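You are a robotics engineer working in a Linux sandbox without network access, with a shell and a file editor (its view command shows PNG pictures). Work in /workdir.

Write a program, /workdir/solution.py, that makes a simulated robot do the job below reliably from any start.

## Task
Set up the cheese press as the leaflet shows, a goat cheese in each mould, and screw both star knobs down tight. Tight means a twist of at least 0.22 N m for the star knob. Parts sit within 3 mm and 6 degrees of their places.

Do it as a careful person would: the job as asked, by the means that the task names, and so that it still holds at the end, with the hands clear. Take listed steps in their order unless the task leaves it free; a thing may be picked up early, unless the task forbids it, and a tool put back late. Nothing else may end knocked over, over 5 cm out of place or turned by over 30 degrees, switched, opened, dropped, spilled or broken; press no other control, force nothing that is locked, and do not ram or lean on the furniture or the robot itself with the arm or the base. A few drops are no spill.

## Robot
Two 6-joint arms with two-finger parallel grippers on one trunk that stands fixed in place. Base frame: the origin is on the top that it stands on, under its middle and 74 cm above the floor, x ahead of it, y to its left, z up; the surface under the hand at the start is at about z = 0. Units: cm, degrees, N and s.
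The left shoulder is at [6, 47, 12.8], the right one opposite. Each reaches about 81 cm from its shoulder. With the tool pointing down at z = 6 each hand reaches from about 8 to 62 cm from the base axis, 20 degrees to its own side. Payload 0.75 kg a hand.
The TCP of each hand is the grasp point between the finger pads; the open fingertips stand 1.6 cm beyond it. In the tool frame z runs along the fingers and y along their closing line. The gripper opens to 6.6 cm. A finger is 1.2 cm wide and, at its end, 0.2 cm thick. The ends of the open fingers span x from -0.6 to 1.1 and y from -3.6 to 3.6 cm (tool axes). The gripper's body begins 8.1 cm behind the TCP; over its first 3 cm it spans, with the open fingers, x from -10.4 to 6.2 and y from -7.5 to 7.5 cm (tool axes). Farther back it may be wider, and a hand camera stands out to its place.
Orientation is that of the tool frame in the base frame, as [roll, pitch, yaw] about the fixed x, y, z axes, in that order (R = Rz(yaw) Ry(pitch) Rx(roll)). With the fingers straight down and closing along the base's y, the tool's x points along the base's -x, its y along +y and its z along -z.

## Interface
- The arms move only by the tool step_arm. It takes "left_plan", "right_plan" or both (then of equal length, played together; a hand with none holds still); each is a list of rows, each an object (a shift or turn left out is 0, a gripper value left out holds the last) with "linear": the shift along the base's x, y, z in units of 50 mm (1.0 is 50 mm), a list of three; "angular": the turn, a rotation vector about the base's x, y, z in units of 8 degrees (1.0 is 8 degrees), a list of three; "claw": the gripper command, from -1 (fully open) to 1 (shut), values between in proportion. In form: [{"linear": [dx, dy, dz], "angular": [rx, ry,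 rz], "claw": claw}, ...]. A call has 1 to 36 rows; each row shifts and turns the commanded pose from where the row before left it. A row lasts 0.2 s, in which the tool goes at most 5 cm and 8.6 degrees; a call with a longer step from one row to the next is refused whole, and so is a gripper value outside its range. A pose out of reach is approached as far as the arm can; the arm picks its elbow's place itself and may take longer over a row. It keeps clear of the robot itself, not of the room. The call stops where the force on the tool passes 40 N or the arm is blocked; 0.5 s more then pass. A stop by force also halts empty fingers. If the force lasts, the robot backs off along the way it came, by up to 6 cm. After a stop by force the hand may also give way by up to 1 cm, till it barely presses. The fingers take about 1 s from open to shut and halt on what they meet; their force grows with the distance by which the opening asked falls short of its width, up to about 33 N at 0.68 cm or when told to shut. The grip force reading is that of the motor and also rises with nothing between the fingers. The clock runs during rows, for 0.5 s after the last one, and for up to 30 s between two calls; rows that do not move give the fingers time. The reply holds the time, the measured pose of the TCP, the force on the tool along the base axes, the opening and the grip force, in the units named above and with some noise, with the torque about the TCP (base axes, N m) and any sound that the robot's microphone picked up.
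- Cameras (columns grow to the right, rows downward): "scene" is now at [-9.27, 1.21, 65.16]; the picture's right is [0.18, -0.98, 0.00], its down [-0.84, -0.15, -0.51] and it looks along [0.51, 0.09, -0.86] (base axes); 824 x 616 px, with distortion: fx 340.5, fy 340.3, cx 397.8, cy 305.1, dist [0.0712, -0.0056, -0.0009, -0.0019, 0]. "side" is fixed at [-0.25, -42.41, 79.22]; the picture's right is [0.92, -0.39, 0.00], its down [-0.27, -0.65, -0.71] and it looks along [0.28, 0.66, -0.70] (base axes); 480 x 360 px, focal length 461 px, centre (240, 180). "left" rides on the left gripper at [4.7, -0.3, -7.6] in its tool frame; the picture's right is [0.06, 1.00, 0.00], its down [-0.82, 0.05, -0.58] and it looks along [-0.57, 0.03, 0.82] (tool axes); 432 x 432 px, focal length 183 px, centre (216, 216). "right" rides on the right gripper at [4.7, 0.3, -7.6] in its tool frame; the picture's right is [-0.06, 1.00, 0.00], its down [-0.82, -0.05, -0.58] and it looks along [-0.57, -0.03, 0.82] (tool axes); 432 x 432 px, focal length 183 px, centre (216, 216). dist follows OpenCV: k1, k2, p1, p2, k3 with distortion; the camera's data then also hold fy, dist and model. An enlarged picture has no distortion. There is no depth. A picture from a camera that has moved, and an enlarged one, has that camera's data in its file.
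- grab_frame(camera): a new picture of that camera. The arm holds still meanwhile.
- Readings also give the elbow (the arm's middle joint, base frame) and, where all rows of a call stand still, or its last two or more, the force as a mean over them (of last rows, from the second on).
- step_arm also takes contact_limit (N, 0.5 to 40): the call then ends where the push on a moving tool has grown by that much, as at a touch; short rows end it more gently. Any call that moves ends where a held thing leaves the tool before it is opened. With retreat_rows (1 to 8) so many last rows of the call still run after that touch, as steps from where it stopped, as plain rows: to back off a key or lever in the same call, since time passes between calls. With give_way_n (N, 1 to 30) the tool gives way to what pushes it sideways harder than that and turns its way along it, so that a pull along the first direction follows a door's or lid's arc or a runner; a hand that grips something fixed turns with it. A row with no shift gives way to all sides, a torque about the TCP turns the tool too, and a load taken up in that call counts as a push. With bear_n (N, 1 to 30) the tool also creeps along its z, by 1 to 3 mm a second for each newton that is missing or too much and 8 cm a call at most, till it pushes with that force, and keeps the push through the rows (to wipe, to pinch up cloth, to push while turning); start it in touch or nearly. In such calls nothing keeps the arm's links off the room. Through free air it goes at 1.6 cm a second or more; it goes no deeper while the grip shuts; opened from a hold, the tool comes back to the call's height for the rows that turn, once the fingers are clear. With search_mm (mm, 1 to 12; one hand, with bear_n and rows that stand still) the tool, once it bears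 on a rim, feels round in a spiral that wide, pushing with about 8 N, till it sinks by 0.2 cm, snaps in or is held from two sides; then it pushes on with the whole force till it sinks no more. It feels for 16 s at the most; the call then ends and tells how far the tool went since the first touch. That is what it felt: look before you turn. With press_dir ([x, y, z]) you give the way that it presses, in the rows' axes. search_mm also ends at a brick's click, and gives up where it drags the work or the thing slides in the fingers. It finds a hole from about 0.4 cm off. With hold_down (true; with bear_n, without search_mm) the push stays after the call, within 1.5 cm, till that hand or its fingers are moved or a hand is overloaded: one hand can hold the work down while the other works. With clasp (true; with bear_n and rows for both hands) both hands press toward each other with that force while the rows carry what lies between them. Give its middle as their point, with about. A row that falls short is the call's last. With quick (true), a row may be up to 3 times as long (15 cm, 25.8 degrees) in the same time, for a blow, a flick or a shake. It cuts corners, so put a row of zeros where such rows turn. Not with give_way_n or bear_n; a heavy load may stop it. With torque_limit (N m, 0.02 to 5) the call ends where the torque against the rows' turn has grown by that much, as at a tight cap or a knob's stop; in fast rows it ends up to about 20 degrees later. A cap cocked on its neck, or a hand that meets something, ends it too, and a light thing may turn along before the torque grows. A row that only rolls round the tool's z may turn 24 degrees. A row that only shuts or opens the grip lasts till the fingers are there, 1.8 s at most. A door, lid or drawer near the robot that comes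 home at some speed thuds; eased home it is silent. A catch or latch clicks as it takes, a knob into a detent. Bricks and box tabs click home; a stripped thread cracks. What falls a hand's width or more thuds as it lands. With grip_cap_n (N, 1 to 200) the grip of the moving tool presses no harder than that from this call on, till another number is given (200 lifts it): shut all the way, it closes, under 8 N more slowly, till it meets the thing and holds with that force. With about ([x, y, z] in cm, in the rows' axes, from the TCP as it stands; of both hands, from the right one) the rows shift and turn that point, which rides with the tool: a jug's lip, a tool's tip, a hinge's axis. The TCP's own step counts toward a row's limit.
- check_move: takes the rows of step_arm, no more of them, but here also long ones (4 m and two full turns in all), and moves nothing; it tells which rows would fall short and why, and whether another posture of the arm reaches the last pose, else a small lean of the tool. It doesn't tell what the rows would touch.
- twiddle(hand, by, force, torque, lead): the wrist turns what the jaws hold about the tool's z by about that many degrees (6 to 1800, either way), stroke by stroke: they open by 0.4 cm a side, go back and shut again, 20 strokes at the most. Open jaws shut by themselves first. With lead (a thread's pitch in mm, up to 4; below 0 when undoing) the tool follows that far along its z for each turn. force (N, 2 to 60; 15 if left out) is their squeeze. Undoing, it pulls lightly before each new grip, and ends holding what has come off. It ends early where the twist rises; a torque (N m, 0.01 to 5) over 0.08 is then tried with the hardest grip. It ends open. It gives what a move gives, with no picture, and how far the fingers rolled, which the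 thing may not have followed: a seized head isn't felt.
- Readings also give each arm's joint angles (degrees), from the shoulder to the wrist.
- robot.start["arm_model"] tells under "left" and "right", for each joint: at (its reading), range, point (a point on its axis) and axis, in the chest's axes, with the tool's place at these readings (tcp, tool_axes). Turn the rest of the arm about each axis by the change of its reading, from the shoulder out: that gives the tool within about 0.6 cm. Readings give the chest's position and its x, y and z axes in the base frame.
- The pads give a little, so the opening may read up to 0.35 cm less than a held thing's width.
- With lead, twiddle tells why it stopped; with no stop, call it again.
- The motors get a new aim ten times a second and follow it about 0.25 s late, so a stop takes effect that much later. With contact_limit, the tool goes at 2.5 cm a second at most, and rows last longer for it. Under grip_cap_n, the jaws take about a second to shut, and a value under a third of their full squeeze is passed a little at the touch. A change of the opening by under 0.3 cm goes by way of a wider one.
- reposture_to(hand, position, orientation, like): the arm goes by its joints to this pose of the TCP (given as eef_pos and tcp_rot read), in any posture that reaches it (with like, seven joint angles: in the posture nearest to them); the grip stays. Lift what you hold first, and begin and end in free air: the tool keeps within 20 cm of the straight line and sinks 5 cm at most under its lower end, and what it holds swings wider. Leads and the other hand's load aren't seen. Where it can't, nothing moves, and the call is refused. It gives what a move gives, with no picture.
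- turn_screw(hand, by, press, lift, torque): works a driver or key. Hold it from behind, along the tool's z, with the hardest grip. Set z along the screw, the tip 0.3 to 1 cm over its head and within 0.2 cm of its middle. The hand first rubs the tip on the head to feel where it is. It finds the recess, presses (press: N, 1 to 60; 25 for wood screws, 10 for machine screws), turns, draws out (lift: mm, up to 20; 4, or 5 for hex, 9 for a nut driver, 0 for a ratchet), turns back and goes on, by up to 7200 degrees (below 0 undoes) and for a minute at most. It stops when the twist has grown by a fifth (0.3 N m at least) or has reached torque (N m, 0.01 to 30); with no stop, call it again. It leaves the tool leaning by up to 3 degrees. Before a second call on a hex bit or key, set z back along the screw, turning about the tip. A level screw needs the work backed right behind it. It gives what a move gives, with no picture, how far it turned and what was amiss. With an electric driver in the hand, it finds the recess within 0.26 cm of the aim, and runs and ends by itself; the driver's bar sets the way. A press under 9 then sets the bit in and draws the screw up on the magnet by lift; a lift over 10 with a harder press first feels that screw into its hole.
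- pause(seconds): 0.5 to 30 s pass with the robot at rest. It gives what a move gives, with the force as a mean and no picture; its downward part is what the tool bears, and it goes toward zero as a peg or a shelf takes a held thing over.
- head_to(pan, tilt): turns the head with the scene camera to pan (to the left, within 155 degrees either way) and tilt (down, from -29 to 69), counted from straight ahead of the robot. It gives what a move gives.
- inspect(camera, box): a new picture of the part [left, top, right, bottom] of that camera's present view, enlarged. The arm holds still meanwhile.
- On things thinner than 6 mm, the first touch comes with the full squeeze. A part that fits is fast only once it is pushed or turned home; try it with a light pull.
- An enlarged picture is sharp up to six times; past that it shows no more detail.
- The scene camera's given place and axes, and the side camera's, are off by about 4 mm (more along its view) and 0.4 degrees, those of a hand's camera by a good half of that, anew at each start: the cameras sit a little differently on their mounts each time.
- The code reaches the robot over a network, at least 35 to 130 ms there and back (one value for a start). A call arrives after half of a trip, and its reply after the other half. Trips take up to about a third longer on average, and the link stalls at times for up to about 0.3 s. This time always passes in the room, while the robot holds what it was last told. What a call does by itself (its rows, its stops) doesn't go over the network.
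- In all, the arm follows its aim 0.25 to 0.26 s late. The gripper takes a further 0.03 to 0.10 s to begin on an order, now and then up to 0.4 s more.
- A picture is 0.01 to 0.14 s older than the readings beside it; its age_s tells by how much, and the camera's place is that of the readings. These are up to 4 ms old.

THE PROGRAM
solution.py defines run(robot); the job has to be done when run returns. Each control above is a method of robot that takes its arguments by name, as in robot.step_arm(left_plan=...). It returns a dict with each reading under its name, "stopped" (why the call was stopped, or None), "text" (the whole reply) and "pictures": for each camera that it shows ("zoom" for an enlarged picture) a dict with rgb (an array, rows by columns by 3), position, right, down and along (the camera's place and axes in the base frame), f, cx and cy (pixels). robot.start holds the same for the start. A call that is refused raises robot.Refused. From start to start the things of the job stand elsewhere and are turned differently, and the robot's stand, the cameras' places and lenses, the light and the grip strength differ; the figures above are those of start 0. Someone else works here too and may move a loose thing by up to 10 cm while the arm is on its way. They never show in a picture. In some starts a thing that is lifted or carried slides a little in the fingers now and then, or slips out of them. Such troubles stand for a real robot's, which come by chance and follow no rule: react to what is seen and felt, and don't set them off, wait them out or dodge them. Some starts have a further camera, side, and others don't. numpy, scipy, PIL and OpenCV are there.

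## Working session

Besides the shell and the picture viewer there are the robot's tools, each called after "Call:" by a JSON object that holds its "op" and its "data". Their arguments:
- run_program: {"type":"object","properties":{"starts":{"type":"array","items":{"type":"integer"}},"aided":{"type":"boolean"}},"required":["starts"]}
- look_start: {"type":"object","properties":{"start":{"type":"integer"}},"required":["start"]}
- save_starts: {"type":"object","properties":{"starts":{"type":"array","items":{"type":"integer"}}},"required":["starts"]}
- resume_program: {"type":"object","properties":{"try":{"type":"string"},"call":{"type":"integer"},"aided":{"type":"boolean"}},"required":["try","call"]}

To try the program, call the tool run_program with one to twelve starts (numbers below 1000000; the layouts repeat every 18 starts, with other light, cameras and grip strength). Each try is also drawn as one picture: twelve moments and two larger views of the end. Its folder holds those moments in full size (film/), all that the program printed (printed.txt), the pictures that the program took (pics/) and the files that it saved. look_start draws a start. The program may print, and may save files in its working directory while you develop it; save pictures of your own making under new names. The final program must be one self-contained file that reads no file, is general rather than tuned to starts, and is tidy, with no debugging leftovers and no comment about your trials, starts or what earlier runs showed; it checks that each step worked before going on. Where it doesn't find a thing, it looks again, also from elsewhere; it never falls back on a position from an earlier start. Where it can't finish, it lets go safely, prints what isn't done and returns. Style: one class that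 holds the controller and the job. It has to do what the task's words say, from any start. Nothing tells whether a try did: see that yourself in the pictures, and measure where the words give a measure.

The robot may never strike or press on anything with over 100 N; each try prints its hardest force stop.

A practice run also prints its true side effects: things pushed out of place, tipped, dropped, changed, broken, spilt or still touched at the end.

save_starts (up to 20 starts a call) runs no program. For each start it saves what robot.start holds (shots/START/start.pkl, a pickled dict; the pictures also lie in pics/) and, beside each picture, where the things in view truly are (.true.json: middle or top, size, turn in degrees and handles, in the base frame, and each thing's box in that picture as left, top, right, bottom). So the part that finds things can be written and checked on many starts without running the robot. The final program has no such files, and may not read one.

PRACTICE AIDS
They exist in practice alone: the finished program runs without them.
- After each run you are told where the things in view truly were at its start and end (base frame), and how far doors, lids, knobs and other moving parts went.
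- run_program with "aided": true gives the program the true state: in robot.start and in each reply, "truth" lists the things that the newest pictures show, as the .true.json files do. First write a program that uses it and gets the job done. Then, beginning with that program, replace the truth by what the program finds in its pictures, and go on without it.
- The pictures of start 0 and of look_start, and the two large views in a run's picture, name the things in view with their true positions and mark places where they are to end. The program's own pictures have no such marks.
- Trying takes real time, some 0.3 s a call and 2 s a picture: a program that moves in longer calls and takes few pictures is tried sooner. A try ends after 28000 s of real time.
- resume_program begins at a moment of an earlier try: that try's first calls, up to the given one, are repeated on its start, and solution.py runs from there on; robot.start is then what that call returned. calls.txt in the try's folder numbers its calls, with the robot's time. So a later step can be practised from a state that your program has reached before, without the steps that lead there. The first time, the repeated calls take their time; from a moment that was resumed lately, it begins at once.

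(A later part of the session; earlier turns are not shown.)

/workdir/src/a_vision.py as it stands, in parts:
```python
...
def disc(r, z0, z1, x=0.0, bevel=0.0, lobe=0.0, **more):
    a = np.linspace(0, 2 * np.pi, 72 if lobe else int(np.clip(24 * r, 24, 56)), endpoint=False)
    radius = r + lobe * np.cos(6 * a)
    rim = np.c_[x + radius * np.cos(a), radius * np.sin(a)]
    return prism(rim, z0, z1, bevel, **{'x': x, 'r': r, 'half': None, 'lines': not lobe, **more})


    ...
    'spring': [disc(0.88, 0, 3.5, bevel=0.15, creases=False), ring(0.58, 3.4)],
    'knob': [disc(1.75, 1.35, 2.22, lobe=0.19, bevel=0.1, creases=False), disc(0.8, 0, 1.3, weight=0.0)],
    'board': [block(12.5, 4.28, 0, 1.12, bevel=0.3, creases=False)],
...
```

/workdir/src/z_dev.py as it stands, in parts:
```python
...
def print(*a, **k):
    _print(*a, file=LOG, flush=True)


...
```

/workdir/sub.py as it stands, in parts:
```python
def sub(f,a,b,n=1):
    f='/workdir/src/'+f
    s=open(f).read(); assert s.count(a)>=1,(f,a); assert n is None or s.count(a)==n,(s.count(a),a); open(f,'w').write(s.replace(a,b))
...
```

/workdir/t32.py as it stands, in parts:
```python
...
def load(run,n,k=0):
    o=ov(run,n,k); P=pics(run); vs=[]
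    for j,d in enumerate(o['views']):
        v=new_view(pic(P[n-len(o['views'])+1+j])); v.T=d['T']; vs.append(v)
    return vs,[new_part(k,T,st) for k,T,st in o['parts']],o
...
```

```bash
cd /workdir; sed -n 470,920p src/c_job.py
```

```text
            near = norm(part.T[:3, 3] - view.T[:3, 3]) < 22 + 12 * np.abs(SHAPES[part.kind][0].rim).max()
            if part is not focus and part.state != 'stray' and near and len(outline(view, part, others).P) > 5:
                marks.append(part)
        firm = marks + [focus] * bool(focus and focus.state != 'stray')
        trials = [self.place_camera(view, expected, firm, not arm.calibrated)]
        if trials[0][0] < 0.45 and len(firm) > 2:
            trials.append(self.place_camera(view, expected, firm, arm.calibrated))
        camera = max(trials, key=lambda trial: trial[0])[1]
        for view in views:
            view.T = camera
        before = [(p, p.T) for p in marks + [focus] * bool(focus)]
        doubts = [(p, on_table(p.kind, {'loose': 0.12, 'set': 0.03, 'anchor': 0}[p.state])) for p in marks]
        if focus and focus.state == 'stray':
            fit_freely(views, focus, others, 0.5)
            doubts.append((focus, spread(0.2, 2)))
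        elif focus:
            settle_on(views[:1], focus, others, 1.0 if focus.state == 'loose' else 0.2, 4)
            doubts.append((focus, on_table(focus.kind, 0.3)))
        doubt = fit(views, doubts, others, expected.doubt, (4, 3, 2), gap(expected.T, camera))[0]
        trusted = share_found(firm) > (0.3 if arm.calibrated else 0.5) or bool(focus and focus.score > 0.7)
        self.log('   look' if trusted else '   NOLOOK', arm.name, gap(expected.T @ inv(arm.mount), views[0].T @ inv(arm.mount)), [round(t[0], 2) for t in trials], *[gap(T, p.T) for p, T in before if p is focus], ' '.join('%s%s:%.2f' % ('*' * (p is focus), p.kind[:3], p.score) for p, _ in before[::-1] if p.shown > 10))  # DBG
        self.draw(views, [p for p, _ in before])  # DBG
        for part, T in before:
            if not trusted or part.score < 0.45 or (part is not focus and norm((T - camera)[:2, 3]) > 16):
                part.T = T
        if trusted:
            learn(arm, expected, views[0].T, doubt)
            arm.calibrated = True
        if arm.held:
            arm.held.T = true_pose(arm) @ inv(arm.grip)
        return views

    def hover(self, place):
        """Takes the hand that has the easiest way there over a place, and gives its arm; None if neither gets there."""
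        ways = []
        for arm, turn, lean in itertools.product(self.arms, range(-90, 91, 30), (0, 20, 35)):
            x, y, _ = place - arm.shoulder
            tool = facing_down(place, np.degrees(np.arctan2(y, x)) + turn) @ pose(turn=(0, -lean, 0)) @ pose((0, 0, -7))
            rise = lifts(put(tool, hand_points(OPEN))[None], self.obstacles(), 1.5)[0]
            tool = shifted(tool, (0, 0, rise))
            ways.append((strain(arm, tool, 2) + rise / 3 + (lean / 20) ** 2, arm, tool))
        for cost, arm, tool in sorted(ways, key=lambda way: way[0]):
            if cost < 99 and posture_at(arm, tool) is not None:
                self.ready(arm)
                self.set_gape(arm, OPEN)
                self.travel(arm, tool)
                return arm
        return None

    def examine(self, arm, part):
        """Tells from a close look whether a stray part sits in an open slot, stands on the table or lies otherwise."""
        views = self.look(arm, part, put(part.T, (0, 0, 0.7 * height(part.kind))))
        if part.kind in REVERSIBLE and part.T[2, 2] < 0:
            part.T = overturned(part)
        others = [p for p in self.standing() if p is not part]
        ground = new_part(part.kind, upright(part.T, part.T[:3, 3]))
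        stand(ground, others)
        places = [(slot, seat_of(slot)) for slot in self.open_slots() if slot.kind == part.kind and part.kind != 'knob']
        for slot, seat in places + [(None, ground.T)]:
            if norm((part.T - seat)[:3, 3] * (1, 1, 0.6)) > 1.5 or tilt_of(part.T) > 30:
                continue
            trials = [new_part(part.kind, T) for T in (seat, upright(part.T, (*part.T[:2, 3], seat[2, 3])))]
            for trial in trials:
                fit(views, [(trial, on_table(part.kind, 0.15))], others + [trial])
            trial = max(trials, key=lambda p: p.score)
            share = 0.5 if slot and slot.mouth > 0.7 else 0.85
            self.log('  examine', part.kind, bool(slot), 'free %.2f dz %.2f tilt %.1f' % (part.score, part.T[2, 3] - seat[2, 3], tilt_of(part.T)), 'seated %.2f' % trial.score, (trial.T - seat)[:2, 3])  # DBG
            if trial.score > share * max(part.score, 0.6) and norm((trial.T - seat)[:2, 3]) < 0.6:
                part.T, part.state = trial.T, 'set' if slot else 'loose'
                if slot:
                    slot.part = part
                return
        if part.score < 0.45:
            self.forget(part)
            raise Mishap(f'the {part.kind} is not where it was expected')
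        part.checked = True

    def seek_at(self, kind, place, hint=None):
        """Looks from above a place, with a hand, for missing parts of a kind; the hint is what the head saw there."""
        arm = self.hover(place)
        self.forget(hint)
        if arm:
            views = self.look(arm)
            cover(views[0], clouds_of(self.fixtures))
            self.find_missing(views, [kind], [hint.T] if hint else [])

    def seek(self, kind):
        """Looks for a part that is missing or was only glimpsed: where that was, in the open slots, and all around."""
        for hint in self.glimpsed(kind):
            self.seek_at(kind, middle_of(hint), hint)
        for slot in self.open_slots():
            if self.missing()[kind]:
                self.seek_at(kind, put(seat_of(slot), (0, 0, height(kind))))
        if self.missing()[kind]:
            for arm in self.arms:
                self.park(arm)
            self.find_missing(self.head_views(OUTER_AIMS), [kind])
        for place in np.array(SEARCH_PLACES, float):
            if self.missing()[kind]:
                self.seek_at(kind, place)
        for part in self.glimpsed(kind):
            arm = self.hover(middle_of(part))
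            if arm:
                self.examine(arm, part)
        if self.missing()[kind] or self.glimpsed(kind):
            raise Mishap(f'a {kind} is not to be found')

    # ------------------------------------------------------------ choosing a way

    def stance(self, arm, kind, T, grip, rises, but=None):
        """The cost and the pose of the best way to face a part at T with this grip; the hand must also reach above it."""
        level = 0 if kind in SYMMETRY else np.degrees(np.arctan2(T[2, 1], T[2, 0]))
        facings = [T @ pose(turn=(0, 0, level + a)) for a in range(0, 360, SYMMETRY.get(kind, 15))]
        facings = [F for F in facings if tilt_of(F @ grip) > 130 and abs((F @ grip)[2, 1]) < 0.45]
        tools = [F @ grip for F in facings]
        costs = np.array([strain(arm, tool, rises[-1]) + (max(148 - tilt_of(tool), 0) / 9) ** 2 for tool in tools])
        near = [p for p in self.obstacles(but) if beside(p, T[:3, 3])[0].min() < 24]
        if (costs < 99).any():
            hand = hand_points(gape_for(kind))
            points = np.array([put(tool, hand) for tool in tools]) + (0, 0, rises[0])
            room = clearances(points, near)
            costs += (np.maximum(2 - room, 0) ** 2).sum(0) + 99 * (room.min(0) < 0.28) + 99 * (points[..., 2].min(1) < 0)
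            for failed in self.failures:
                costs += [3 * (norm(gap(failed, tool) / (3, 3, 3, 6, 6, 6)) < 1) for tool in tools]
        for k in np.argsort(costs):
            if costs[k] < 99:
                postures = [posture_at(arm, shifted(tools[k], (0, 0, z))) for z in rises]
                if all(q is not None for q in postures) and not lifts(forearm(arm, postures[0])[None], near, 0.3)[0]:
                    return costs[k], facings[k]
        return np.inf, T

    def stance_at(self, arm, slot, grip):
        """The cost and the pose of the best way to set a part that is held with this grip into the slot."""
        seat, kind = seat_of(slot), slot.kind
        tip = np.eye(4) if slot.on else tipped(kind, grip)
        mould = slot.on.part if slot.on and kind == 'cheese' else None
        cost, facing = self.stance(arm, kind, seat, tip @ grip, (drop_for(slot, grip), slot.mouth + 3.5), mould)
        if slot.on and kind == 'knob':
            return np.inf if askew(grip) else cost, pose(seat[:3, 3], (0, 0, straight_yaw(arm, seat[:3, 3]) + SWEEP))
        return cost, facing @ tip

    def choose(self, parts, slot):
        """The easiest way to bring one of the parts to the slot."""
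        best = Record(cost=np.inf)
        for arm in self.arms:
            if arm.held is parts[0]:
                return Record(cost=self.stance_at(arm, slot, arm.grip)[0], arm=arm, slot=slot)
        poses = [(p, p.T) for p in parts] + [(p, overturned(p)) for p in parts if p.kind in REVERSIBLE and tilt_of(p.T) > 60]
        grips = grips_for(slot.kind, not slot.on, any(tilt_of(p.T) > 15 for p in parts))
        for arm, (cost, grip) in itertools.product(self.arms, grips):
            if cost < best.cost:
                cost += self.stance_at(arm, slot, grip)[0]
            for part, T in poses:
                if cost < best.cost:
                    more, facing = self.stance(arm, part.kind, T, grip, (0, height(part.kind) / 2 + 4), part)
                    if cost + more < best.cost:
                        best = Record(cost=cost + more, arm=arm, slot=slot, part=part, facing=facing, grip=grip)
        return best

    def free_spots(self, kind):
        """Slots on the bare table: first those with much room and near to both arms."""
        length, width = SHAPES[kind][0].half or (0, SHAPES[kind][0].r)
        turns = [pose(turn=(0, 0, yaw)) for yaw in range(0, 180, 30 if length else 180)]
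        spine = np.outer(np.linspace(-length, length, int(length) + 1), (1, 0, 0))
        places = TABLE[::6, ::6].reshape(-1, 3)
        points = places[:, None, None] + np.array([put(T, spine) for T in turns])
        room = np.min([beside(p, points)[0].min((0, 3)) for p in self.obstacles()], 0) - width
        far = np.max([np.linalg.norm((places - arm.shoulder)[:, :2], axis=1) for arm in self.arms], 0)
        remote = 0.3 * np.maximum(far - 53, 0) + np.maximum(15 - np.linalg.norm(places, axis=1), 0)
        costs = np.maximum(5 - room, 0) + 99 * (room < 1.2) + remote[:, None]
        for _ in range(10):
            k, turn = np.unravel_index(costs.argmin(), costs.shape)
            if costs[k, turn] < 99:
                yield new_slot(kind, None, shifted(turns[turn], places[k]), 0, 0.03)
            costs[np.linalg.norm(places - places[k], axis=1) < 4] = 99

    def plan(self, slot):
        """The next move toward filling a slot: straight there, or to a free spot from where the way is easier."""
        for state in ('held', 'stray', 'loose'):
            parts = [p for p in self.parts if p.kind == slot.kind and p.state == state]
            if parts:
                break
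        best = self.choose(parts, slot)
        handicap = 2 if state == 'loose' and slot.kind not in LONG else 8
        for spot in self.free_spots(slot.kind) if best.cost > handicap + 3 else ():
            way = self.choose(parts, spot)
            if way.cost + handicap < best.cost:
                way.cost = max(way.cost, self.choose([new_part(slot.kind, spot.T)], slot).cost) + handicap
                best = min(best, way, key=lambda way: way.cost)
            if best.cost < handicap + 3:
                break
        if best.cost == np.inf:
            for part in parts:
                part.checked = False
            raise Mishap(f'no {slot.kind} can be brought to its place')
        self.log('plan', slot.kind, state, best.arm.name, 'cost %.1f' % best.cost, *([best.facing[:2, 3], 'yaw %.0f' % yaw_of(best.facing), best.grip[:3, 2]] if state != 'held' else []), '' if best.slot.on else best.slot.T[:2, 3])  # DBG
        return best

    # ------------------------------------------------------------ handling

    def pick(self, arm, part, grip):
        kind, rise, expected = part.kind, rise_for(part, grip), middle_of(part)
        self.failures.append(part.T @ grip)
        self.travel(arm, shifted(part.T @ grip, (0, 0, rise + 3)))
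        self.set_gape(arm, gape_for(kind))
        for z, aim in ((rise + 3, None), (rise, expected)):
            self.steer(arm, shifted(part.T @ grip, (0, 0, z)), 0.7 if aim is None else 0.2)
            self.look(arm, part, aim)
            if part.score < (0.7 if kind in LONG and part.state == 'loose' else 0.5) or norm(middle_of(part) - expected) > 0.9:
                part.state, part.checked = 'stray', False
                self.failures.pop()
                raise Mishap(f'the {kind} is not where it was')
        part.T = shifted(part.T, (0, 0, max(-lowest(part), 0)))
        self.steer(arm, shifted(part.T @ grip, (0, 0, rise)), 0.08)
        if self.lower(arm, part.T @ grip, 0.6) > 0.3:
            raise Mishap(f'the fingers did not get down beside the {kind}')
        self.steer(arm, part.T @ grip, 0.1)
        off = put(inv(part.T @ grip), true_pose(arm)[:3, 3])
        if not self.grab(arm, kind, SQUEEZE[kind]):
            raise Mishap(f'the fingers did not close on the {kind}')
        self.failures.pop()
        arm.held, arm.grip, part.state = part, grip @ pose(off * (1, 0, 1)), 'held'
        self.rise(arm, 2.5)
        self.look_in_hand(arm, middle_of(part))

    def sink(self, arm, goal, pace):
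        """Lowers the held part to a pose. It gives the height that its foot has left, also where it gave in the fingers."""
        self.lower(arm, goal @ arm.grip, pace)
        self.look_in_hand(arm, middle_of(arm.held))
        solid = SHAPES[arm.held.kind][0]
        foot = np.c_[solid.rim * (1, bool(solid.r)), np.zeros(len(solid.rim))]
        return (put(arm.held.T, foot) - put(goal, foot))[:, 2].max()

    def put_down(self, arm, slot):
        """Brings the held part over the slot and lowers it in."""
        kind, grip = slot.kind, arm.grip
        cost, facing = self.stance_at(arm, slot, grip)
        if cost == np.inf:
            raise Mishap(f'there is no room to set the {kind} down')
        turn = inv(seat_of(slot)) @ facing

        def part_at(z, offer=(0, 0, 0)):
            return seat_of(slot) @ pose((*offer[:2], z), (0, 0, offer[2])) @ turn
        self.travel(arm, part_at(slot.mouth + 3.5) @ arm.grip)
        self.look(arm)
        for offer in OFFERS:
            self.steer(arm, part_at(slot.mouth + 3.3) @ arm.grip, 0.2 if kind in LONG else 0.12)
            self.look(arm, aim=None if kind in LONG else put(seat_of(slot), (0, 0, slot.mouth + 1.5)))
            if norm(gap(grip, arm.grip)[3:]) > 7 or (slot.on and kind == 'knob' and askew(arm.grip)):
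                raise Mishap(f'the {kind} has turned in the fingers')
            if slot.on and kind in LONG:
                self.look_from_head(arm)
                self.steer(arm, part_at(slot.mouth + 0.7) @ arm.grip, 0.15)
                self.look_from_head(arm)
            elif slot.on and share_found(self.press_parts()) < 0.35:
                raise Mishap('the press is not where it was')
            self.steer(arm, part_at(slot.mouth + 0.35, offer) @ arm.grip, 0.05)
            if slot.on and kind == 'knob':
                left = self.lower(arm, part_at(slot.drop) @ arm.grip, 0.25)
                self.log('  knob on the rod, left %.2f' % left)  # DBG
                return
            z, pace = slot.mouth - 0.8, 0.25
            while True:
                end = drop_for(slot, arm.grip)
                left = self.sink(arm, part_at(max(z, end), offer), pace)
                self.log('  sunk' if left <= 0.33 else '  BLOCKED', kind, offer, 'z %.1f left %.2f' % (max(z, end), left))  # DBG
                if left > 0.33 or z <= end:
                    break
                z, pace = z - 2.4, 0.6
            if left <= 0.33 or not slot.on or max(z, end) + left < min(slot.mouth - 0.5, end + 0.9):
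                return
            self.rise(arm, slot.mouth + 1.5 - max(z, end))
        raise Mishap(f'the {kind} did not go into its place')

    def release(self, arm, slot):
        """Lets go of the held part in a slot, and checks that it sits there."""
        part, seat = arm.held, seat_of(slot)
        arm.held, part.state, part.checked = None, 'stray', False
        self.set_gape(arm, gape_for(part.kind))
        part.T = upright(part.T, (*part.T[:2, 3], seat[2, 3]))
        top = seat[2, 3] + max(height(part.kind), slot.mouth)
        self.rise(arm, top + 2.8 - fingertips(true_pose(arm), part.kind)[:, 2].min())
        self.examine(arm, part)
        if part.state == 'stray':
            raise Mishap(f'the {part.kind} does not sit in its place')

    def fill(self, slot):
        """Does the next move toward filling the slot."""
        if (self.glimpsed(slot.kind) or self.missing()[slot.kind]) and not any(arm.held for arm in self.arms):
            self.seek(slot.kind)
            return
        way = self.plan(slot)
        self.ready(way.arm)
        if not way.arm.held:
            way.part.T = way.facing
            self.pick(way.arm, way.part, way.grip)
            self.trouble(way)  # DBG
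        self.put_down(way.arm, way.slot)
        if way.slot.on and slot.kind == 'knob':
            self.start_thread(way.arm, slot)
            return
        self.release(way.arm, way.slot)
        if way.slot.on and slot.kind == 'bar':
            self.survey()

    # ------------------------------------------------------------ the knobs

    def roll(self, arm, end, pace=23, **options):
        """Rolls the wrist alone toward the end of its clockwise (1) or anticlockwise (-1) sweep; tells whether it went freely."""
        axis = chain(arm, arm.q + arm.lead - play_of(arm, arm.q)[1])[1][5]
        by = -np.sign(axis[2]) * end * SWEEP - arm.q[5]
        n = int(abs(by) / pace) + 1
        before = true_pose(arm)  # DBG
        free = self.step(arm, [{'angular': (axis * by / n / 8).tolist()}] * min(n, 36), **options)
        self.log('    roll', arm.name, 'by %.0f to %.1f' % (by, arm.q[5]), (true_pose(arm) - before)[:3, 3], true_pose(arm)[:3, 2], self.robot.last[arm.name + '_contact_force'], self.robot.last[arm.name + '_torque'], arm.opening)  # DBG
        return free

    def knob_grip(self, arm, knob):
        """The hand's pose on the knob that is nearest to its present one."""
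        facing = yaw_of(true_pose(arm) @ inv(grip_of('knob', 0)))
        return pose(knob.T[:3, 3], (0, 0, facing + wrap(yaw_of(knob.T) - facing, 60))) @ grip_of('knob', 0)

    def screw(self, arm, slot, knob, pace):
        """Turns the knob in the fingers by one sweep of the wrist, or till it is tight; tells whether it went freely."""
        start, yaw = arm.q[5], yaw_of(knob.T)
        free = self.roll(arm, 1, pace, torque_limit=TIGHT)
        angle = abs(arm.q[5] - start)
        slot.turns += angle / 360
        slot.T[2, 3] = ROD_TOP - min(slot.turns, 7) * PITCH
        knob.T = pose((*knob.T[:2, 3], slot.T[2, 3]), (0, 0, yaw - angle))
        return free

    def take_knob(self, arm, slot):
        """Grips a knob on its rod."""
        self.steer(arm, self.knob_grip(arm, slot.part), 0.1)
        if not self.grab(arm, 'knob', 33):
            if arm.opening < 2:
                self.forget(slot.part)
                slot.part, slot.turns, slot.stops, slot.T[2, 3] = None, 0.0, 0, ROD_TOP
            raise Mishap('the fingers did not close on the knob')

    def wind_back(self, arm, knob):
        """Opens the fingers around a knob, rolls back for the next sweep and looks where the knob is."""
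        self.set_gape(arm, gape_for('knob'))
        self.roll(arm, -0.8)
        self.look(arm, knob, middle_of(knob))

    def start_thread(self, arm, slot):
        """Turns the knob that rests on its rod till the thread holds it."""
        knob = arm.held
        if not self.screw(arm, slot, knob, 12):
            self.roll(arm, -1)
            slot.turns, slot.T[2, 3] = 0.0, ROD_TOP
            raise Mishap('the knob does not take the thread')
        knob.T = upright(knob.T, seat_of(slot)[:3, 3])
        arm.held, knob.state, slot.part = None, 'set', knob
        self.wind_back(arm, knob)
        self.take_knob(arm, slot)
        self.screw(arm, slot, knob, 23)
        self.wind_back(arm, knob)
        self.rise(arm, 3)

    def tighten(self):
        """Screws both knobs down by turns. Each hand holds its knob while the other turns, so the press stays put."""
        pairs = list(zip(self.arms, sorted(self.slots[-2:], key=lambda slot: -seat_of(slot)[1, 3])))
        for arm, slot in pairs:
            knob = slot.part
            facing = pose(knob.T[:3, 3], (0, 0, straight_yaw(arm, knob.T[:3, 3]) + 0.8 * SWEEP))
            self.travel(arm, shifted(facing @ grip_of('knob', 0), (0, 0, 3)))
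            self.wind_back(arm, knob)
            self.steer(arm, shifted(self.knob_grip(arm, knob), (0, 0, 2)), 0.1)
        while any(slot.stops < 2 for _, slot in pairs):
            self.checkpoint('tighten')  # DBG
            for arm, slot in pairs:
                self.take_knob(arm, slot)
            for arm, slot in pairs:
                if slot.stops < 2:
                    free = self.screw(arm, slot, slot.part, 3 if slot.stops else 12 if slot.turns > 4.7 else 23)
                    slot.stops = 0 if free or arm.twist < 0.8 * TIGHT else slot.stops + 1
                    self.log('  knob', arm.name, 'turns %.2f' % slot.turns, slot.stops, arm.twist)  # DBG
                    if slot.turns > 12 or not (free or slot.stops):
                        raise Mishap('a knob does not come tight')
            for arm, _ in pairs:
                self.set_gape(arm, gape_for('knob'))
            for arm, slot in pairs:
                if any(slot.stops < 2 for _, slot in pairs):
                    self.wind_back(arm, slot.part)

    # ------------------------------------------------------------ the whole

    def get_clear(self):
        """Lets go of what is gripped but not carried, and lifts the hands straight off their work."""
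        self.note(self.robot.pause(seconds=2))
        for arm in self.arms:
            if arm.shut and not arm.held:
                self.set_gape(arm, arm.opening + 1.4)
        for arm in self.arms:
            if norm(true_pose(arm)[:3, 3] - PARK[arm.name]) > 4:
                self.rise(arm, np.clip(ROD_TOP + 5 - true_pose(arm)[2, 3], 3, 7))

    def advance(self, troubled):
        """Does the next piece of the job; after a mishap, it first takes stock."""
        if troubled:
            self.get_clear()
        if not self.parts:
            self.find_press()
        elif troubled:
            self.survey()
        self.checkpoint((self.open_slots() or [Record(kind='tighten')])[0].kind)  # DBG
        if self.open_slots():
            self.fill(self.open_slots()[0])
        else:
            self.tighten()

    def withdraw(self):
        """Sets down what a hand still holds, and takes both hands clear."""
        self.get_clear()
        for arm in self.arms:
            for spot in self.free_spots(arm.held.kind) if arm.held else ():
                if arm.held and self.stance_at(arm, spot, arm.grip)[0] < np.inf:
                    self.put_down(arm, spot)
                    self.release(arm, spot)
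            self.park(arm)

    def attempt(self, action, *arguments):
        """Tells whether an action went through without a mishap."""
        try:
            action(*arguments)
        except (Mishap, self.robot.Refused) as mishap:
            self.log('MISHAP', mishap)  # DBG
            print(f'Trouble: {mishap}.')
            return False
        return True

    def work(self):
        fewest, idle, fine = np.inf, 0, True
        while self.left_to_do() and idle < PATIENCE:
            fine = self.attempt(self.advance, not fine)
            idle = 0 if len(self.left_to_do()) < fewest else idle + 1
            fewest = min(fewest, len(self.left_to_do()))
        if not any(self.attempt(self.withdraw) for _ in range(3)):
            print('Not done: the hands are not clear.')
        for item in self.left_to_do():
            print(f'Not done: {item}.')


def run(robot):
    CheesePress(robot).work()
```

```bash
cd /workdir; cat src/z_dev.py; cat build.py; cat dbg.py; cat rp.py; cat sub.py; cat pr.sh; cat ov.py
```

```text
# ---- development only
import pickle, glob, os, traceback, time
LOG = open('log.txt', 'w')
_print = print


def print(*a, **k):
    _print(*a, file=LOG, flush=True)


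np.set_printoptions(precision=2, suppress=True, linewidth=200)


class Counter:
    def __init__(self, robot):
        self._r, self.n, self.last, self.start, self.Refused = robot, 0, robot.start, robot.start, robot.Refused
        self.truth = {}

    def __getattr__(self, name):
        f = getattr(self._r, name)

        def call(**kw):
            self.n += 1
            r = f(**kw)
            if 'clock' in r:
                self.last = r
            if name in ('twiddle',) or r.get('stopped') or 'ound' in r.get('text', ''):
                print('     <%d %s: %s>' % (self.n, name, ' | '.join(l for l in r['text'].split('\n') if not l.startswith(('left_', 'right_', 'chest', 'head', 'clock', 'left j', 'right j')))))
            if r.get('truth'):
                self.truth = r['truth']
            return r
        return call


def _log(self, *a):
    print('%4d %4.0f' % (self.robot.n, self.robot.last['clock']), *a, flush=True)


def _draw(self, views, parts):
    os.makedirs('ov', exist_ok=True)
    ims = []
    for view in views:
        im = np.clip((view.rgb / 255) ** 0.8 * 255, 0, 255).astype(np.uint8)
        im[view.free == 0] = im[view.free == 0] * 0.75
        for p in parts:
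            l = outline(view, p, parts)
            if len(l.P):
                off, cl = nearest_edges(view, p.kind, l, 2)
                for (u, v), o, c in zip(l.uv, off, cl):
                    cv2.circle(im, (int(u * 16), int(v * 16)), 10, (0, 255, 0) if c > 0 and abs(o) < .9 else (255, 0, 255), -1, cv2.LINE_AA, 4)
        ims.append(im)
    k = 0
    while os.path.exists('ov/%04d_%d.jpg' % (self.robot.n, k)):
        k += 1
    cv2.imwrite('ov/%04d_%d.jpg' % (self.robot.n, k), np.hstack(ims)[..., ::-1], [1, 90])
    pickle.dump(dict(views=[dict(T=v.T, f=v.f, centre=v.centre) for v in views], parts=[(p.kind, p.T, p.state) for p in parts], clock=self.robot.last['clock'], truth=self.robot.truth,
                     arms=[dict(vars(a)) for a in self.arms]), open('ov/%04d_%d.pkl' % (self.robot.n, k), 'wb'))


def _key(r):
    return '%.1f_%.2f_%.2f' % (r['clock'], r['left_eef_pos'][0], r['right_eef_pos'][0])


def _checkpoint(self, tag):
    self.note(self.robot.pause(seconds=0.5))
    os.makedirs('ck', exist_ok=True)
    pickle.dump((self.robot.n, self.robot.last['clock'], self.robot.last['left_eef_pos'] + self.robot.last['right_eef_pos'], {k: v for k, v in vars(self).items() if k not in ('robot', 'head')}, self.head and (self.head.T, self.head.f, self.head.centre, self.head.free.shape)), open('ck/%04d.pkl' % self.robot.n, 'wb'))
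    self.log('======== checkpoint', tag)
    if tag == STOP_AT:
        raise SystemExit


def _record(self, arm, *a):
    with open('plays.pkl', 'ab') as f:
        pickle.dump((self.robot.n, arm.name, *a, arm.q, play_of(arm, arm.q), arm.held and arm.held.kind, self.robot.last[arm.name + '_contact_force']), f)


def _trouble(self, way):
    pass


CheesePress.record, CheesePress.trouble = _record, _trouble
CheesePress.log, CheesePress.draw, CheesePress.checkpoint = _log, _draw, _checkpoint


def run(robot):
    robot = Counter(robot)
    job = CheesePress(robot)
    try:
        if robot.start['clock'] > 0:
            here = np.array(robot.start['left_eef_pos'] + robot.start['right_eef_pos'])
            cks = [pickle.load(open(f, 'rb')) for f in sorted(glob.glob('/workdir/runs/*/ck/*.pkl'))]
            n, _, _, state, head = min((c for c in cks if len(c) == 5), key=lambda c: abs(c[1] - robot.start['clock']) * .1 + np.abs(here - c[2]).sum())
            vars(job).update(state)
            job.head = Record(T=head[0], f=head[1], centre=head[2], free=np.ones(head[3], np.uint8))
            robot.n = n
            job.note(robot.start)
        job.work()
    except SystemExit:
        pass
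    except Exception:
        print(traceback.format_exc())
    print('END', robot.n, robot.last['clock'])
import sys
src=''.join(open('/workdir/src/'+f).read() for f in ('a_vision.py','a2_find.py','b_arm.py','c_job.py'))
if sys.argv[1:2]==['final']:
    src=''.join(l for l in src.splitlines(True) if '# DBG' not in l)
else:
    src+=open('/workdir/src/z_dev.py').read()+'\nSTOP_AT = %r\n'%(sys.argv[1] if sys.argv[1:] else None)
open('/workdir/solution.py','w').write(src); compile(src,'solution.py','exec')
import sys; sys.path.insert(0,'/workdir/src')
import numpy as np, cv2
exec(open("/workdir/src/a_vision.py").read()); exec(open("/workdir/src/a2_find.py").read()); exec(open("/workdir/src/b_arm.py").read())
np.set_printoptions(precision=2,suppress=True,linewidth=170)
NAMES={'press base':'base','drain plate':'plate','cheese mould':'mould','goat cheese':'cheese','follower':'follower','press bar':'bar','spring collar':'collar','spring':'spring','star knob':'knob'}
def truth_parts(things):
    return [new_part(NAMES[t['name']],pose((t['centre'][0],t['centre'][1],t['foot_top_z'][0]),(0,0,t['yaw']))) for t in things]
def overlay(view,parts,others=None,k=1,gamma=0.8):
    im=np.clip((view.rgb/255)**gamma*255,0,255).astype(np.uint8)
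    im[view.free==0]//=2
    if k!=1: im=cv2.resize(im,None,fx=k,fy=k,interpolation=cv2.INTER_CUBIC)
    for p in parts:
        l=outline(view,p,parts if others is None else others)
        if not len(l.P): continue
        off,cl=nearest_edges(view,p.kind,l,2)
        for (u,v),o,c in zip((l.uv+.5)*k-.5,off,cl):
            cv2.circle(im,(int(u*16),int(v*16)),12,(0,255,0) if c>0 and abs(o)<.9 else (255,0,255),-1,cv2.LINE_AA,4)
    return im
import glob,json,cv2,numpy as np,pickle,re,os
def pics(run):
    calls=[int(l.split()[0]) for l in open(f'runs/{run}/calls.txt') if l.split()[-1] in('inspect','grab_frame')]
    fs=sorted((f for f in glob.glob(f'runs/{run}/pics/*.png') if '/000_' not in f and not re.search(r'_(left|right|side)\.png',f)),key=lambda f:int(os.path.basename(f).split('_')[0]))
    if len(fs)!=len(calls): print(run,len(fs),len(calls))
    return dict(zip(calls[len(calls)-len(fs):],fs))
def pic(f):
    d=json.load(open(f[:-3]+'json')); d['rgb']=np.ascontiguousarray(cv2.imread(f)[...,::-1]); return d
def ov(run,n,k=0): return pickle.load(open(f'runs/{run}/ov/{n:04d}_{k}.pkl','rb'))
def sub(f,a,b,n=1):
    f='/workdir/src/'+f
    s=open(f).read(); assert s.count(a)>=1,(f,a); assert n is None or s.count(a)==n,(s.count(a),a); open(f,'w').write(s.replace(a,b))
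def cut(f,a,b,new):
    f='/workdir/src/'+f
    s=open(f).read(); i=s.index(a); j=s.index(b,i) if b else len(s); open(f,'w').write(s[:i]+new+s[j:])
#!/bin/bash
grep -v '^$' runs/$1/log.txt | sed 's/np.float64//g; s/array//g' | cut -c1-${2:-230}
import sys,glob,cv2
from mont import mont
run=sys.argv[1]; a,b=int(sys.argv[2]),int(sys.argv[3])
fs=[f for f in sorted(glob.glob(f'runs/{run}/ov/*.jpg')) if a<=int(f.split('/')[-1][:4])<=b]
ims=[];lab=[]
for f in fs:
    im=cv2.imread(f)[...,::-1]
    if im.shape[0]!=432: im=cv2.resize(im,(864,432*864//im.shape[1]*im.shape[0]//432))
    for k in range(0,im.shape[1],432): ims.append(im[:,k:k+432]); lab.append(f.split('/')[-1][:-4])
mont(ims[:16],4 if len(ims)>6 else 3 if len(ims)>4 else 2,'pics/a.png',labels=lab,w=None if len(ims)>6 else 576 if len(ims)>4 else 800); print(len(ims))
```

```bash
cd /workdir; python3 - <<'E'
from sub import *
sub('a_vision.py',"[disc(1.75, 1.35, 2.22, lobe=0.19, bevel=0.1, creases=False), disc(0.8, 0, 1.3, weight=0.0)]","[disc(1.75, 1.47, 2.34, lobe=0.19, bevel=0.1, creases=False), disc(0.8, 0, 1.42, weight=0.0)]")
E
python3 - <<'E'
import pickle,glob,numpy as np
s=pickle.load(open('shots/0/start.pkl','rb'))
print({k:(v if k not in('pictures','text','arm_model') else '...') for k,v in s.items()})
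print({k:{a:(b if a!='rgb' else b.shape) for a,b in v.items()} for k,v in s['pictures'].items()})
print(s['arm_model']['left'])
f=sorted(glob.glob('runs/015_start5/ck/*.pkl'))[0]
c=pickle.load(open(f,'rb')); print(len(c), c[3].keys())
for p in c[3]['parts']: print(p.kind,p.T[:3,3].round(1))
print(c[3]['fixtures'] if 'fixtures' in c[3] else '')
import json
for f in sorted(glob.glob('runs/015_start5/pics/*.json'))[:12]: print(f,{k:v for k,v in json.load(open(f)).items()})
E
```

```text
{'stopped': None, 'text': '...', 'clock': 0.0, 'left_eef_pos': [36.36, 46.21, 27.45], 'left_tcp_rot': [179.8, -0.8, -180.0], 'left_contact_force': [0.1, -0.5, -0.2], 'left_torque': [-0.04, -0.03, 0.04], 'left_opening': 6.6, 'left_finger_force': 0.2, 'left_joint angles': [1.6, -9.5, 0.0, 91.7, -0.1, 98.6, 1.5], 'left_elbow': [6.91, 46.99, 43.41], 'right_eef_pos': [35.25, -3.04, 21.99], 'right_tcp_rot': [-179.7, -0.2, -179.8], 'right_contact_force': [1.5, 1.1, 1.0], 'right_torque': [-0.03, 0.01, -0.03], 'right_opening': 6.6, 'right_finger_force': 0.2, 'right_joint angles': [56.4, 46.0, 0.0, 19.1, 0.0, 115.3, 56.1], 'right_elbow': [20.21, -25.6, 29.41], 'chest position': [-0.0, -0.01, 12.81], 'chest axes': [[1.0, 0.0, 0.0], [0.0, 1.0, 0.0], [0.0, 0.0, 1.0]], 'head pan, tilt': [10.1, 59.0], 'pictures': '...', 'arm_model': '...'}
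{'scene': {'position': array([-9.27,  1.21, 65.16]), 'right': array([ 0.1761, -0.9844,  0.    ]), 'down': array([-0.8441, -0.151 , -0.5145]), 'along': array([ 0.5065,  0.0906, -0.8575]), 'f': 340.5, 'cx': 397.8, 'cy': 305.1, 'fy': 340.3, 'dist': array([ 0.0712, -0.0056, -0.0009, -0.0019,  0.    ]), 'model': 'radial', 'age_s': 0.091, 'rgb': (616, 824, 3)}, 'right': {'position': array([30.51, -2.66, 29.61]), 'right': array([ 0.0573,  0.9983, -0.0069]), 'down': array([ 0.8191, -0.0431,  0.572 ]), 'along': array([ 0.5707, -0.0385, -0.8203]), 'f': 183.0, 'cx': 216.0, 'cy': 216.0, 'age_s': 0.076, 'rgb': (432, 432, 3)}, 'left': {'position': array([31.8 , 45.96, 35.16]), 'right': array([-0.0584,  0.9983,  0.0028]), 'down': array([0.8253, 0.0468, 0.5628]), 'along': array([ 0.5616,  0.0352, -0.8266]), 'f': 183.0, 'cx': 216.0, 'cy': 216.0, 'age_s': 0.09, 'rgb': (432, 432, 3)}, 'side': {'position': array([ -0.25, -42.41,  79.22]), 'right': array([ 0.9227, -0.3856,  0.    ]), 'down': array([-0.2697, -0.6455, -0.7146]), 'along': array([ 0.2755,  0.6593, -0.6996]), 'f': 460.8, 'cx': 240.0, 'cy': 180.0, 'age_s': 0.075, 'rgb': (360, 480, 3)}}
{'at': [1.58, -9.49, 0.0, 91.73, -0.15, 98.61, 1.5], 'range': [[-175.0, 175.0], [-104.0, 70.0], [0.0, 0.0], [2.0, 178.0], [-175.0, 175.0], [-105.0, 126.0], [-175.0, 175.0]], 'point': [[6.0, 47.0, -4.8], [6.0, 47.0, 0.0], [6.0, 47.0, 0.0], [6.92, 46.97, 30.57], [26.73, 46.43, 33.28], [36.64, 46.16, 34.63], [36.49, 46.19, 24.16]], 'axis': [[0.0, 0.0, -1.0], [0.0275, 0.9996, 0.0], [0.0, 0.0, 0.0], [0.0275, 0.9996, 0.0], [-0.9905, 0.0273, -0.1351], [0.0272, 0.9996, 0.0025], [0.0146, -0.0029, 0.9999]], 'slides': [False, False, False, False, False, False, False], 'tcp': [36.35, 46.21, 14.66], 'tool_axes': [[-0.9999, 0.0002, 0.0138], [0.0003, 1.0, 0.0029],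 [-0.0138, 0.0029, -0.9999]]}
4 dict_keys(['arms', 'slots', 'parts', 'fixtures', 'head_error', 'failures'])
base [19.6  1.8  0. ]
plate [33.7 -1.1  0. ]
bar [46.2 -1.9  0. ]
board [28.6 36.2  0. ]
mould [28.5 27.2  0. ]
mould [17.1 25.7  0. ]
mould [35.9 22.8  0. ]
cheese [36.6 36.2  1.1]
cheese [28.6 36.2  1.1]
cheese [20.6 36.2  1.1]
follower [22.1 46.4  0. ]
follower [46.8 43.   0. ]
follower [29.7 45.8  0. ]
spring [39.7 12.9  0. ]
spring [43.7 18.4  0. ]
knob [45.3 24.5  0. ]
knob [34.5 13.8  0. ]
collar [40.8 -3.3  0. ]
collar [41.1  8.7  0. ]
collar [ 34.4 -20.4   0. ]
collar [41.   3.5  0. ]
[namespace(kind='turret', T=array([[ 1.  ,  0.  ,  0.  ,  6.01],
       [ 0.  ,  1.  ,  0.  , 47.  ],
       [ 0.  ,  0.  ,  1.  ,  0.  ],
       [ 0.  ,  0.  ,  0.  ,  1.  ]]), state='loose', score=0.0), namespace(kind='turret', T=array([[  1.  ,   0.  ,   0.  ,   6.01],
       [  0.  ,   1.  ,   0.  , -47.  ],
       [  0.  ,   0.  ,   1.  ,   0.  ],
       [  0.  ,   0.  ,   0.  ,   1.  ]]), state='loose', score=0.0), namespace(kind='trunk', T=array([[1., 0., 0., 0.],
       [0., 1., 0., 0.],
       [0., 0., 1., 0.],
       [0., 0., 0., 1.]]), state='loose', score=0.0), namespace(kind='leaflet', T=array([[ 1.        ,  0.        ,  0.        , 50.38031271],
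       [ 0.        ,  1.        ,  0.        ,  0.        ],
       [ 0.        ,  0.        ,  1.        ,  0.        ],
       [ 0.        ,  0.        ,  0.        ,  1.        ]]), state='loose', score=0.0)]
runs/015_start5/pics/000_left.json {'position': [36.16, 41.49, 34.35], 'right': [-0.0579, 0.9983, 0.0028], 'down': [0.8238, 0.0461, 0.565], 'along': [0.5639, 0.035, -0.8251], 'f': 183.0, 'cx': 216.0, 'cy': 216.0, 'age_s': 0.026}
runs/015_start5/pics/000_right.json {'position': [24.21, -1.55, 31.55], 'right': [0.056, 0.9983, -0.0167], 'down': [0.8209, -0.0366, 0.57], 'along': [0.5683, -0.0457, -0.8216], 'f': 183.0, 'cx': 216.0, 'cy': 216.0, 'age_s': 0.047}
runs/015_start5/pics/000_scene.json {'position': [-9.02, 1.54, 65.51], 'right': [0.2147, -0.9767, 0.0], 'down': [-0.8119, -0.1785, -0.5559], 'along': [0.5429, 0.1194, -0.8313], 'f': 329.2, 'cx': 397.8, 'cy': 305.1, 'fy': 328.9, 'dist': [0.0712, -0.0056, -0.0009, -0.0019, 0], 'model': 'radial', 'age_s': 0.025}
runs/015_start5/pics/000_side.json {'position': [-8.3, 90.2, 110.47], 'right': [-0.9198, -0.3925, 0.0], 'down': [-0.3064, 0.7181, -0.6249], 'along': [0.2453, -0.5747, -0.7807], 'f': 494.5, 'cx': 240.0, 'cy': 180.0, 'age_s': 0.039}
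runs/015_start5/pics/005_scene.json {'position': [-8.99, 1.49, 65.53], 'right': [0.2083, -0.9781, 0.0], 'down': [-0.8111, -0.1727, -0.5588], 'along': [0.5465, 0.1164, -0.8293], 'f': 329.2, 'cx': 397.8, 'cy': 305.1, 'fy': 328.9, 'dist': [0.0712, -0.0056, -0.0009, -0.0019, 0], 'model': 'radial', 'age_s': 0.034}
runs/015_start5/pics/006_zoom.json {'position': [-8.99, 1.49, 65.53], 'right': [0.2083, -0.9781, 0.0], 'down': [-0.8111, -0.1727, -0.5588], 'along': [0.5465, 0.1164, -0.8293], 'f': 959.6, 'cx': 662.1, 'cy': 329.3, 'age_s': 0.024}
runs/015_start5/pics/007_zoom.json {'position': [-8.99, 1.49, 65.53], 'right': [0.2083, -0.9781, 0.0], 'down': [-0.8111, -0.1727, -0.5588], 'along': [0.5465, 0.1164, -0.8293], 'f': 959.6, 'cx': 253.2, 'cy': 255.2, 'age_s': 0.034}
runs/015_start5/pics/013_zoom.json {'position': [24.02, -13.19, 31.73], 'right': [-0.7238, 0.69, 0.005], 'down': [0.5726, 0.5967, 0.5622], 'along': [0.3849, 0.4098, -0.8269], 'f': 183.0, 'cx': 216.0, 'cy': 216.0, 'age_s': 0.03}
runs/015_start5/pics/014_zoom.json {'position': [24.02, -13.19, 31.73], 'right': [-0.7238, 0.69, 0.005], 'down': [0.5726, 0.5966, 0.5623], 'along': [0.385, 0.4099, -0.8269], 'f': 183.0, 'cx': 216.0, 'cy': 216.0, 'age_s': 0.047}
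runs/015_start5/pics/016_zoom.json {'position': [20.69, -4.85, 13.78], 'right': [-0.9933, -0.1027, 0.054], 'down': [-0.0384, 0.7301, 0.6823], 'along': [-0.1096, 0.6756, -0.7291], 'f': 183.0, 'cx': 216.0, 'cy': 216.0, 'age_s': 0.032}
runs/015_start5/pics/017_zoom.json {'position': [20.69, -4.85, 13.78], 'right': [-0.9933, -0.1027, 0.0541], 'down': [-0.0383, 0.7301, 0.6823], 'along': [-0.1096, 0.6756, -0.729], 'f': 494.0, 'cx': 210.6, 'cy': 72.9, 'age_s': 0.049}
runs/015_start5/pics/022_zoom.json {'position': [20.47, -4.48, 12.57], 'right': [-0.9947, -0.0995, 0.0234], 'down': [-0.0565, 0.7266, 0.6847], 'along': [-0.0851, 0.6798, -0.7285], 'f': 183.0, 'cx': 216.0, 'cy': 216.0, 'age_s': 0.034}
```

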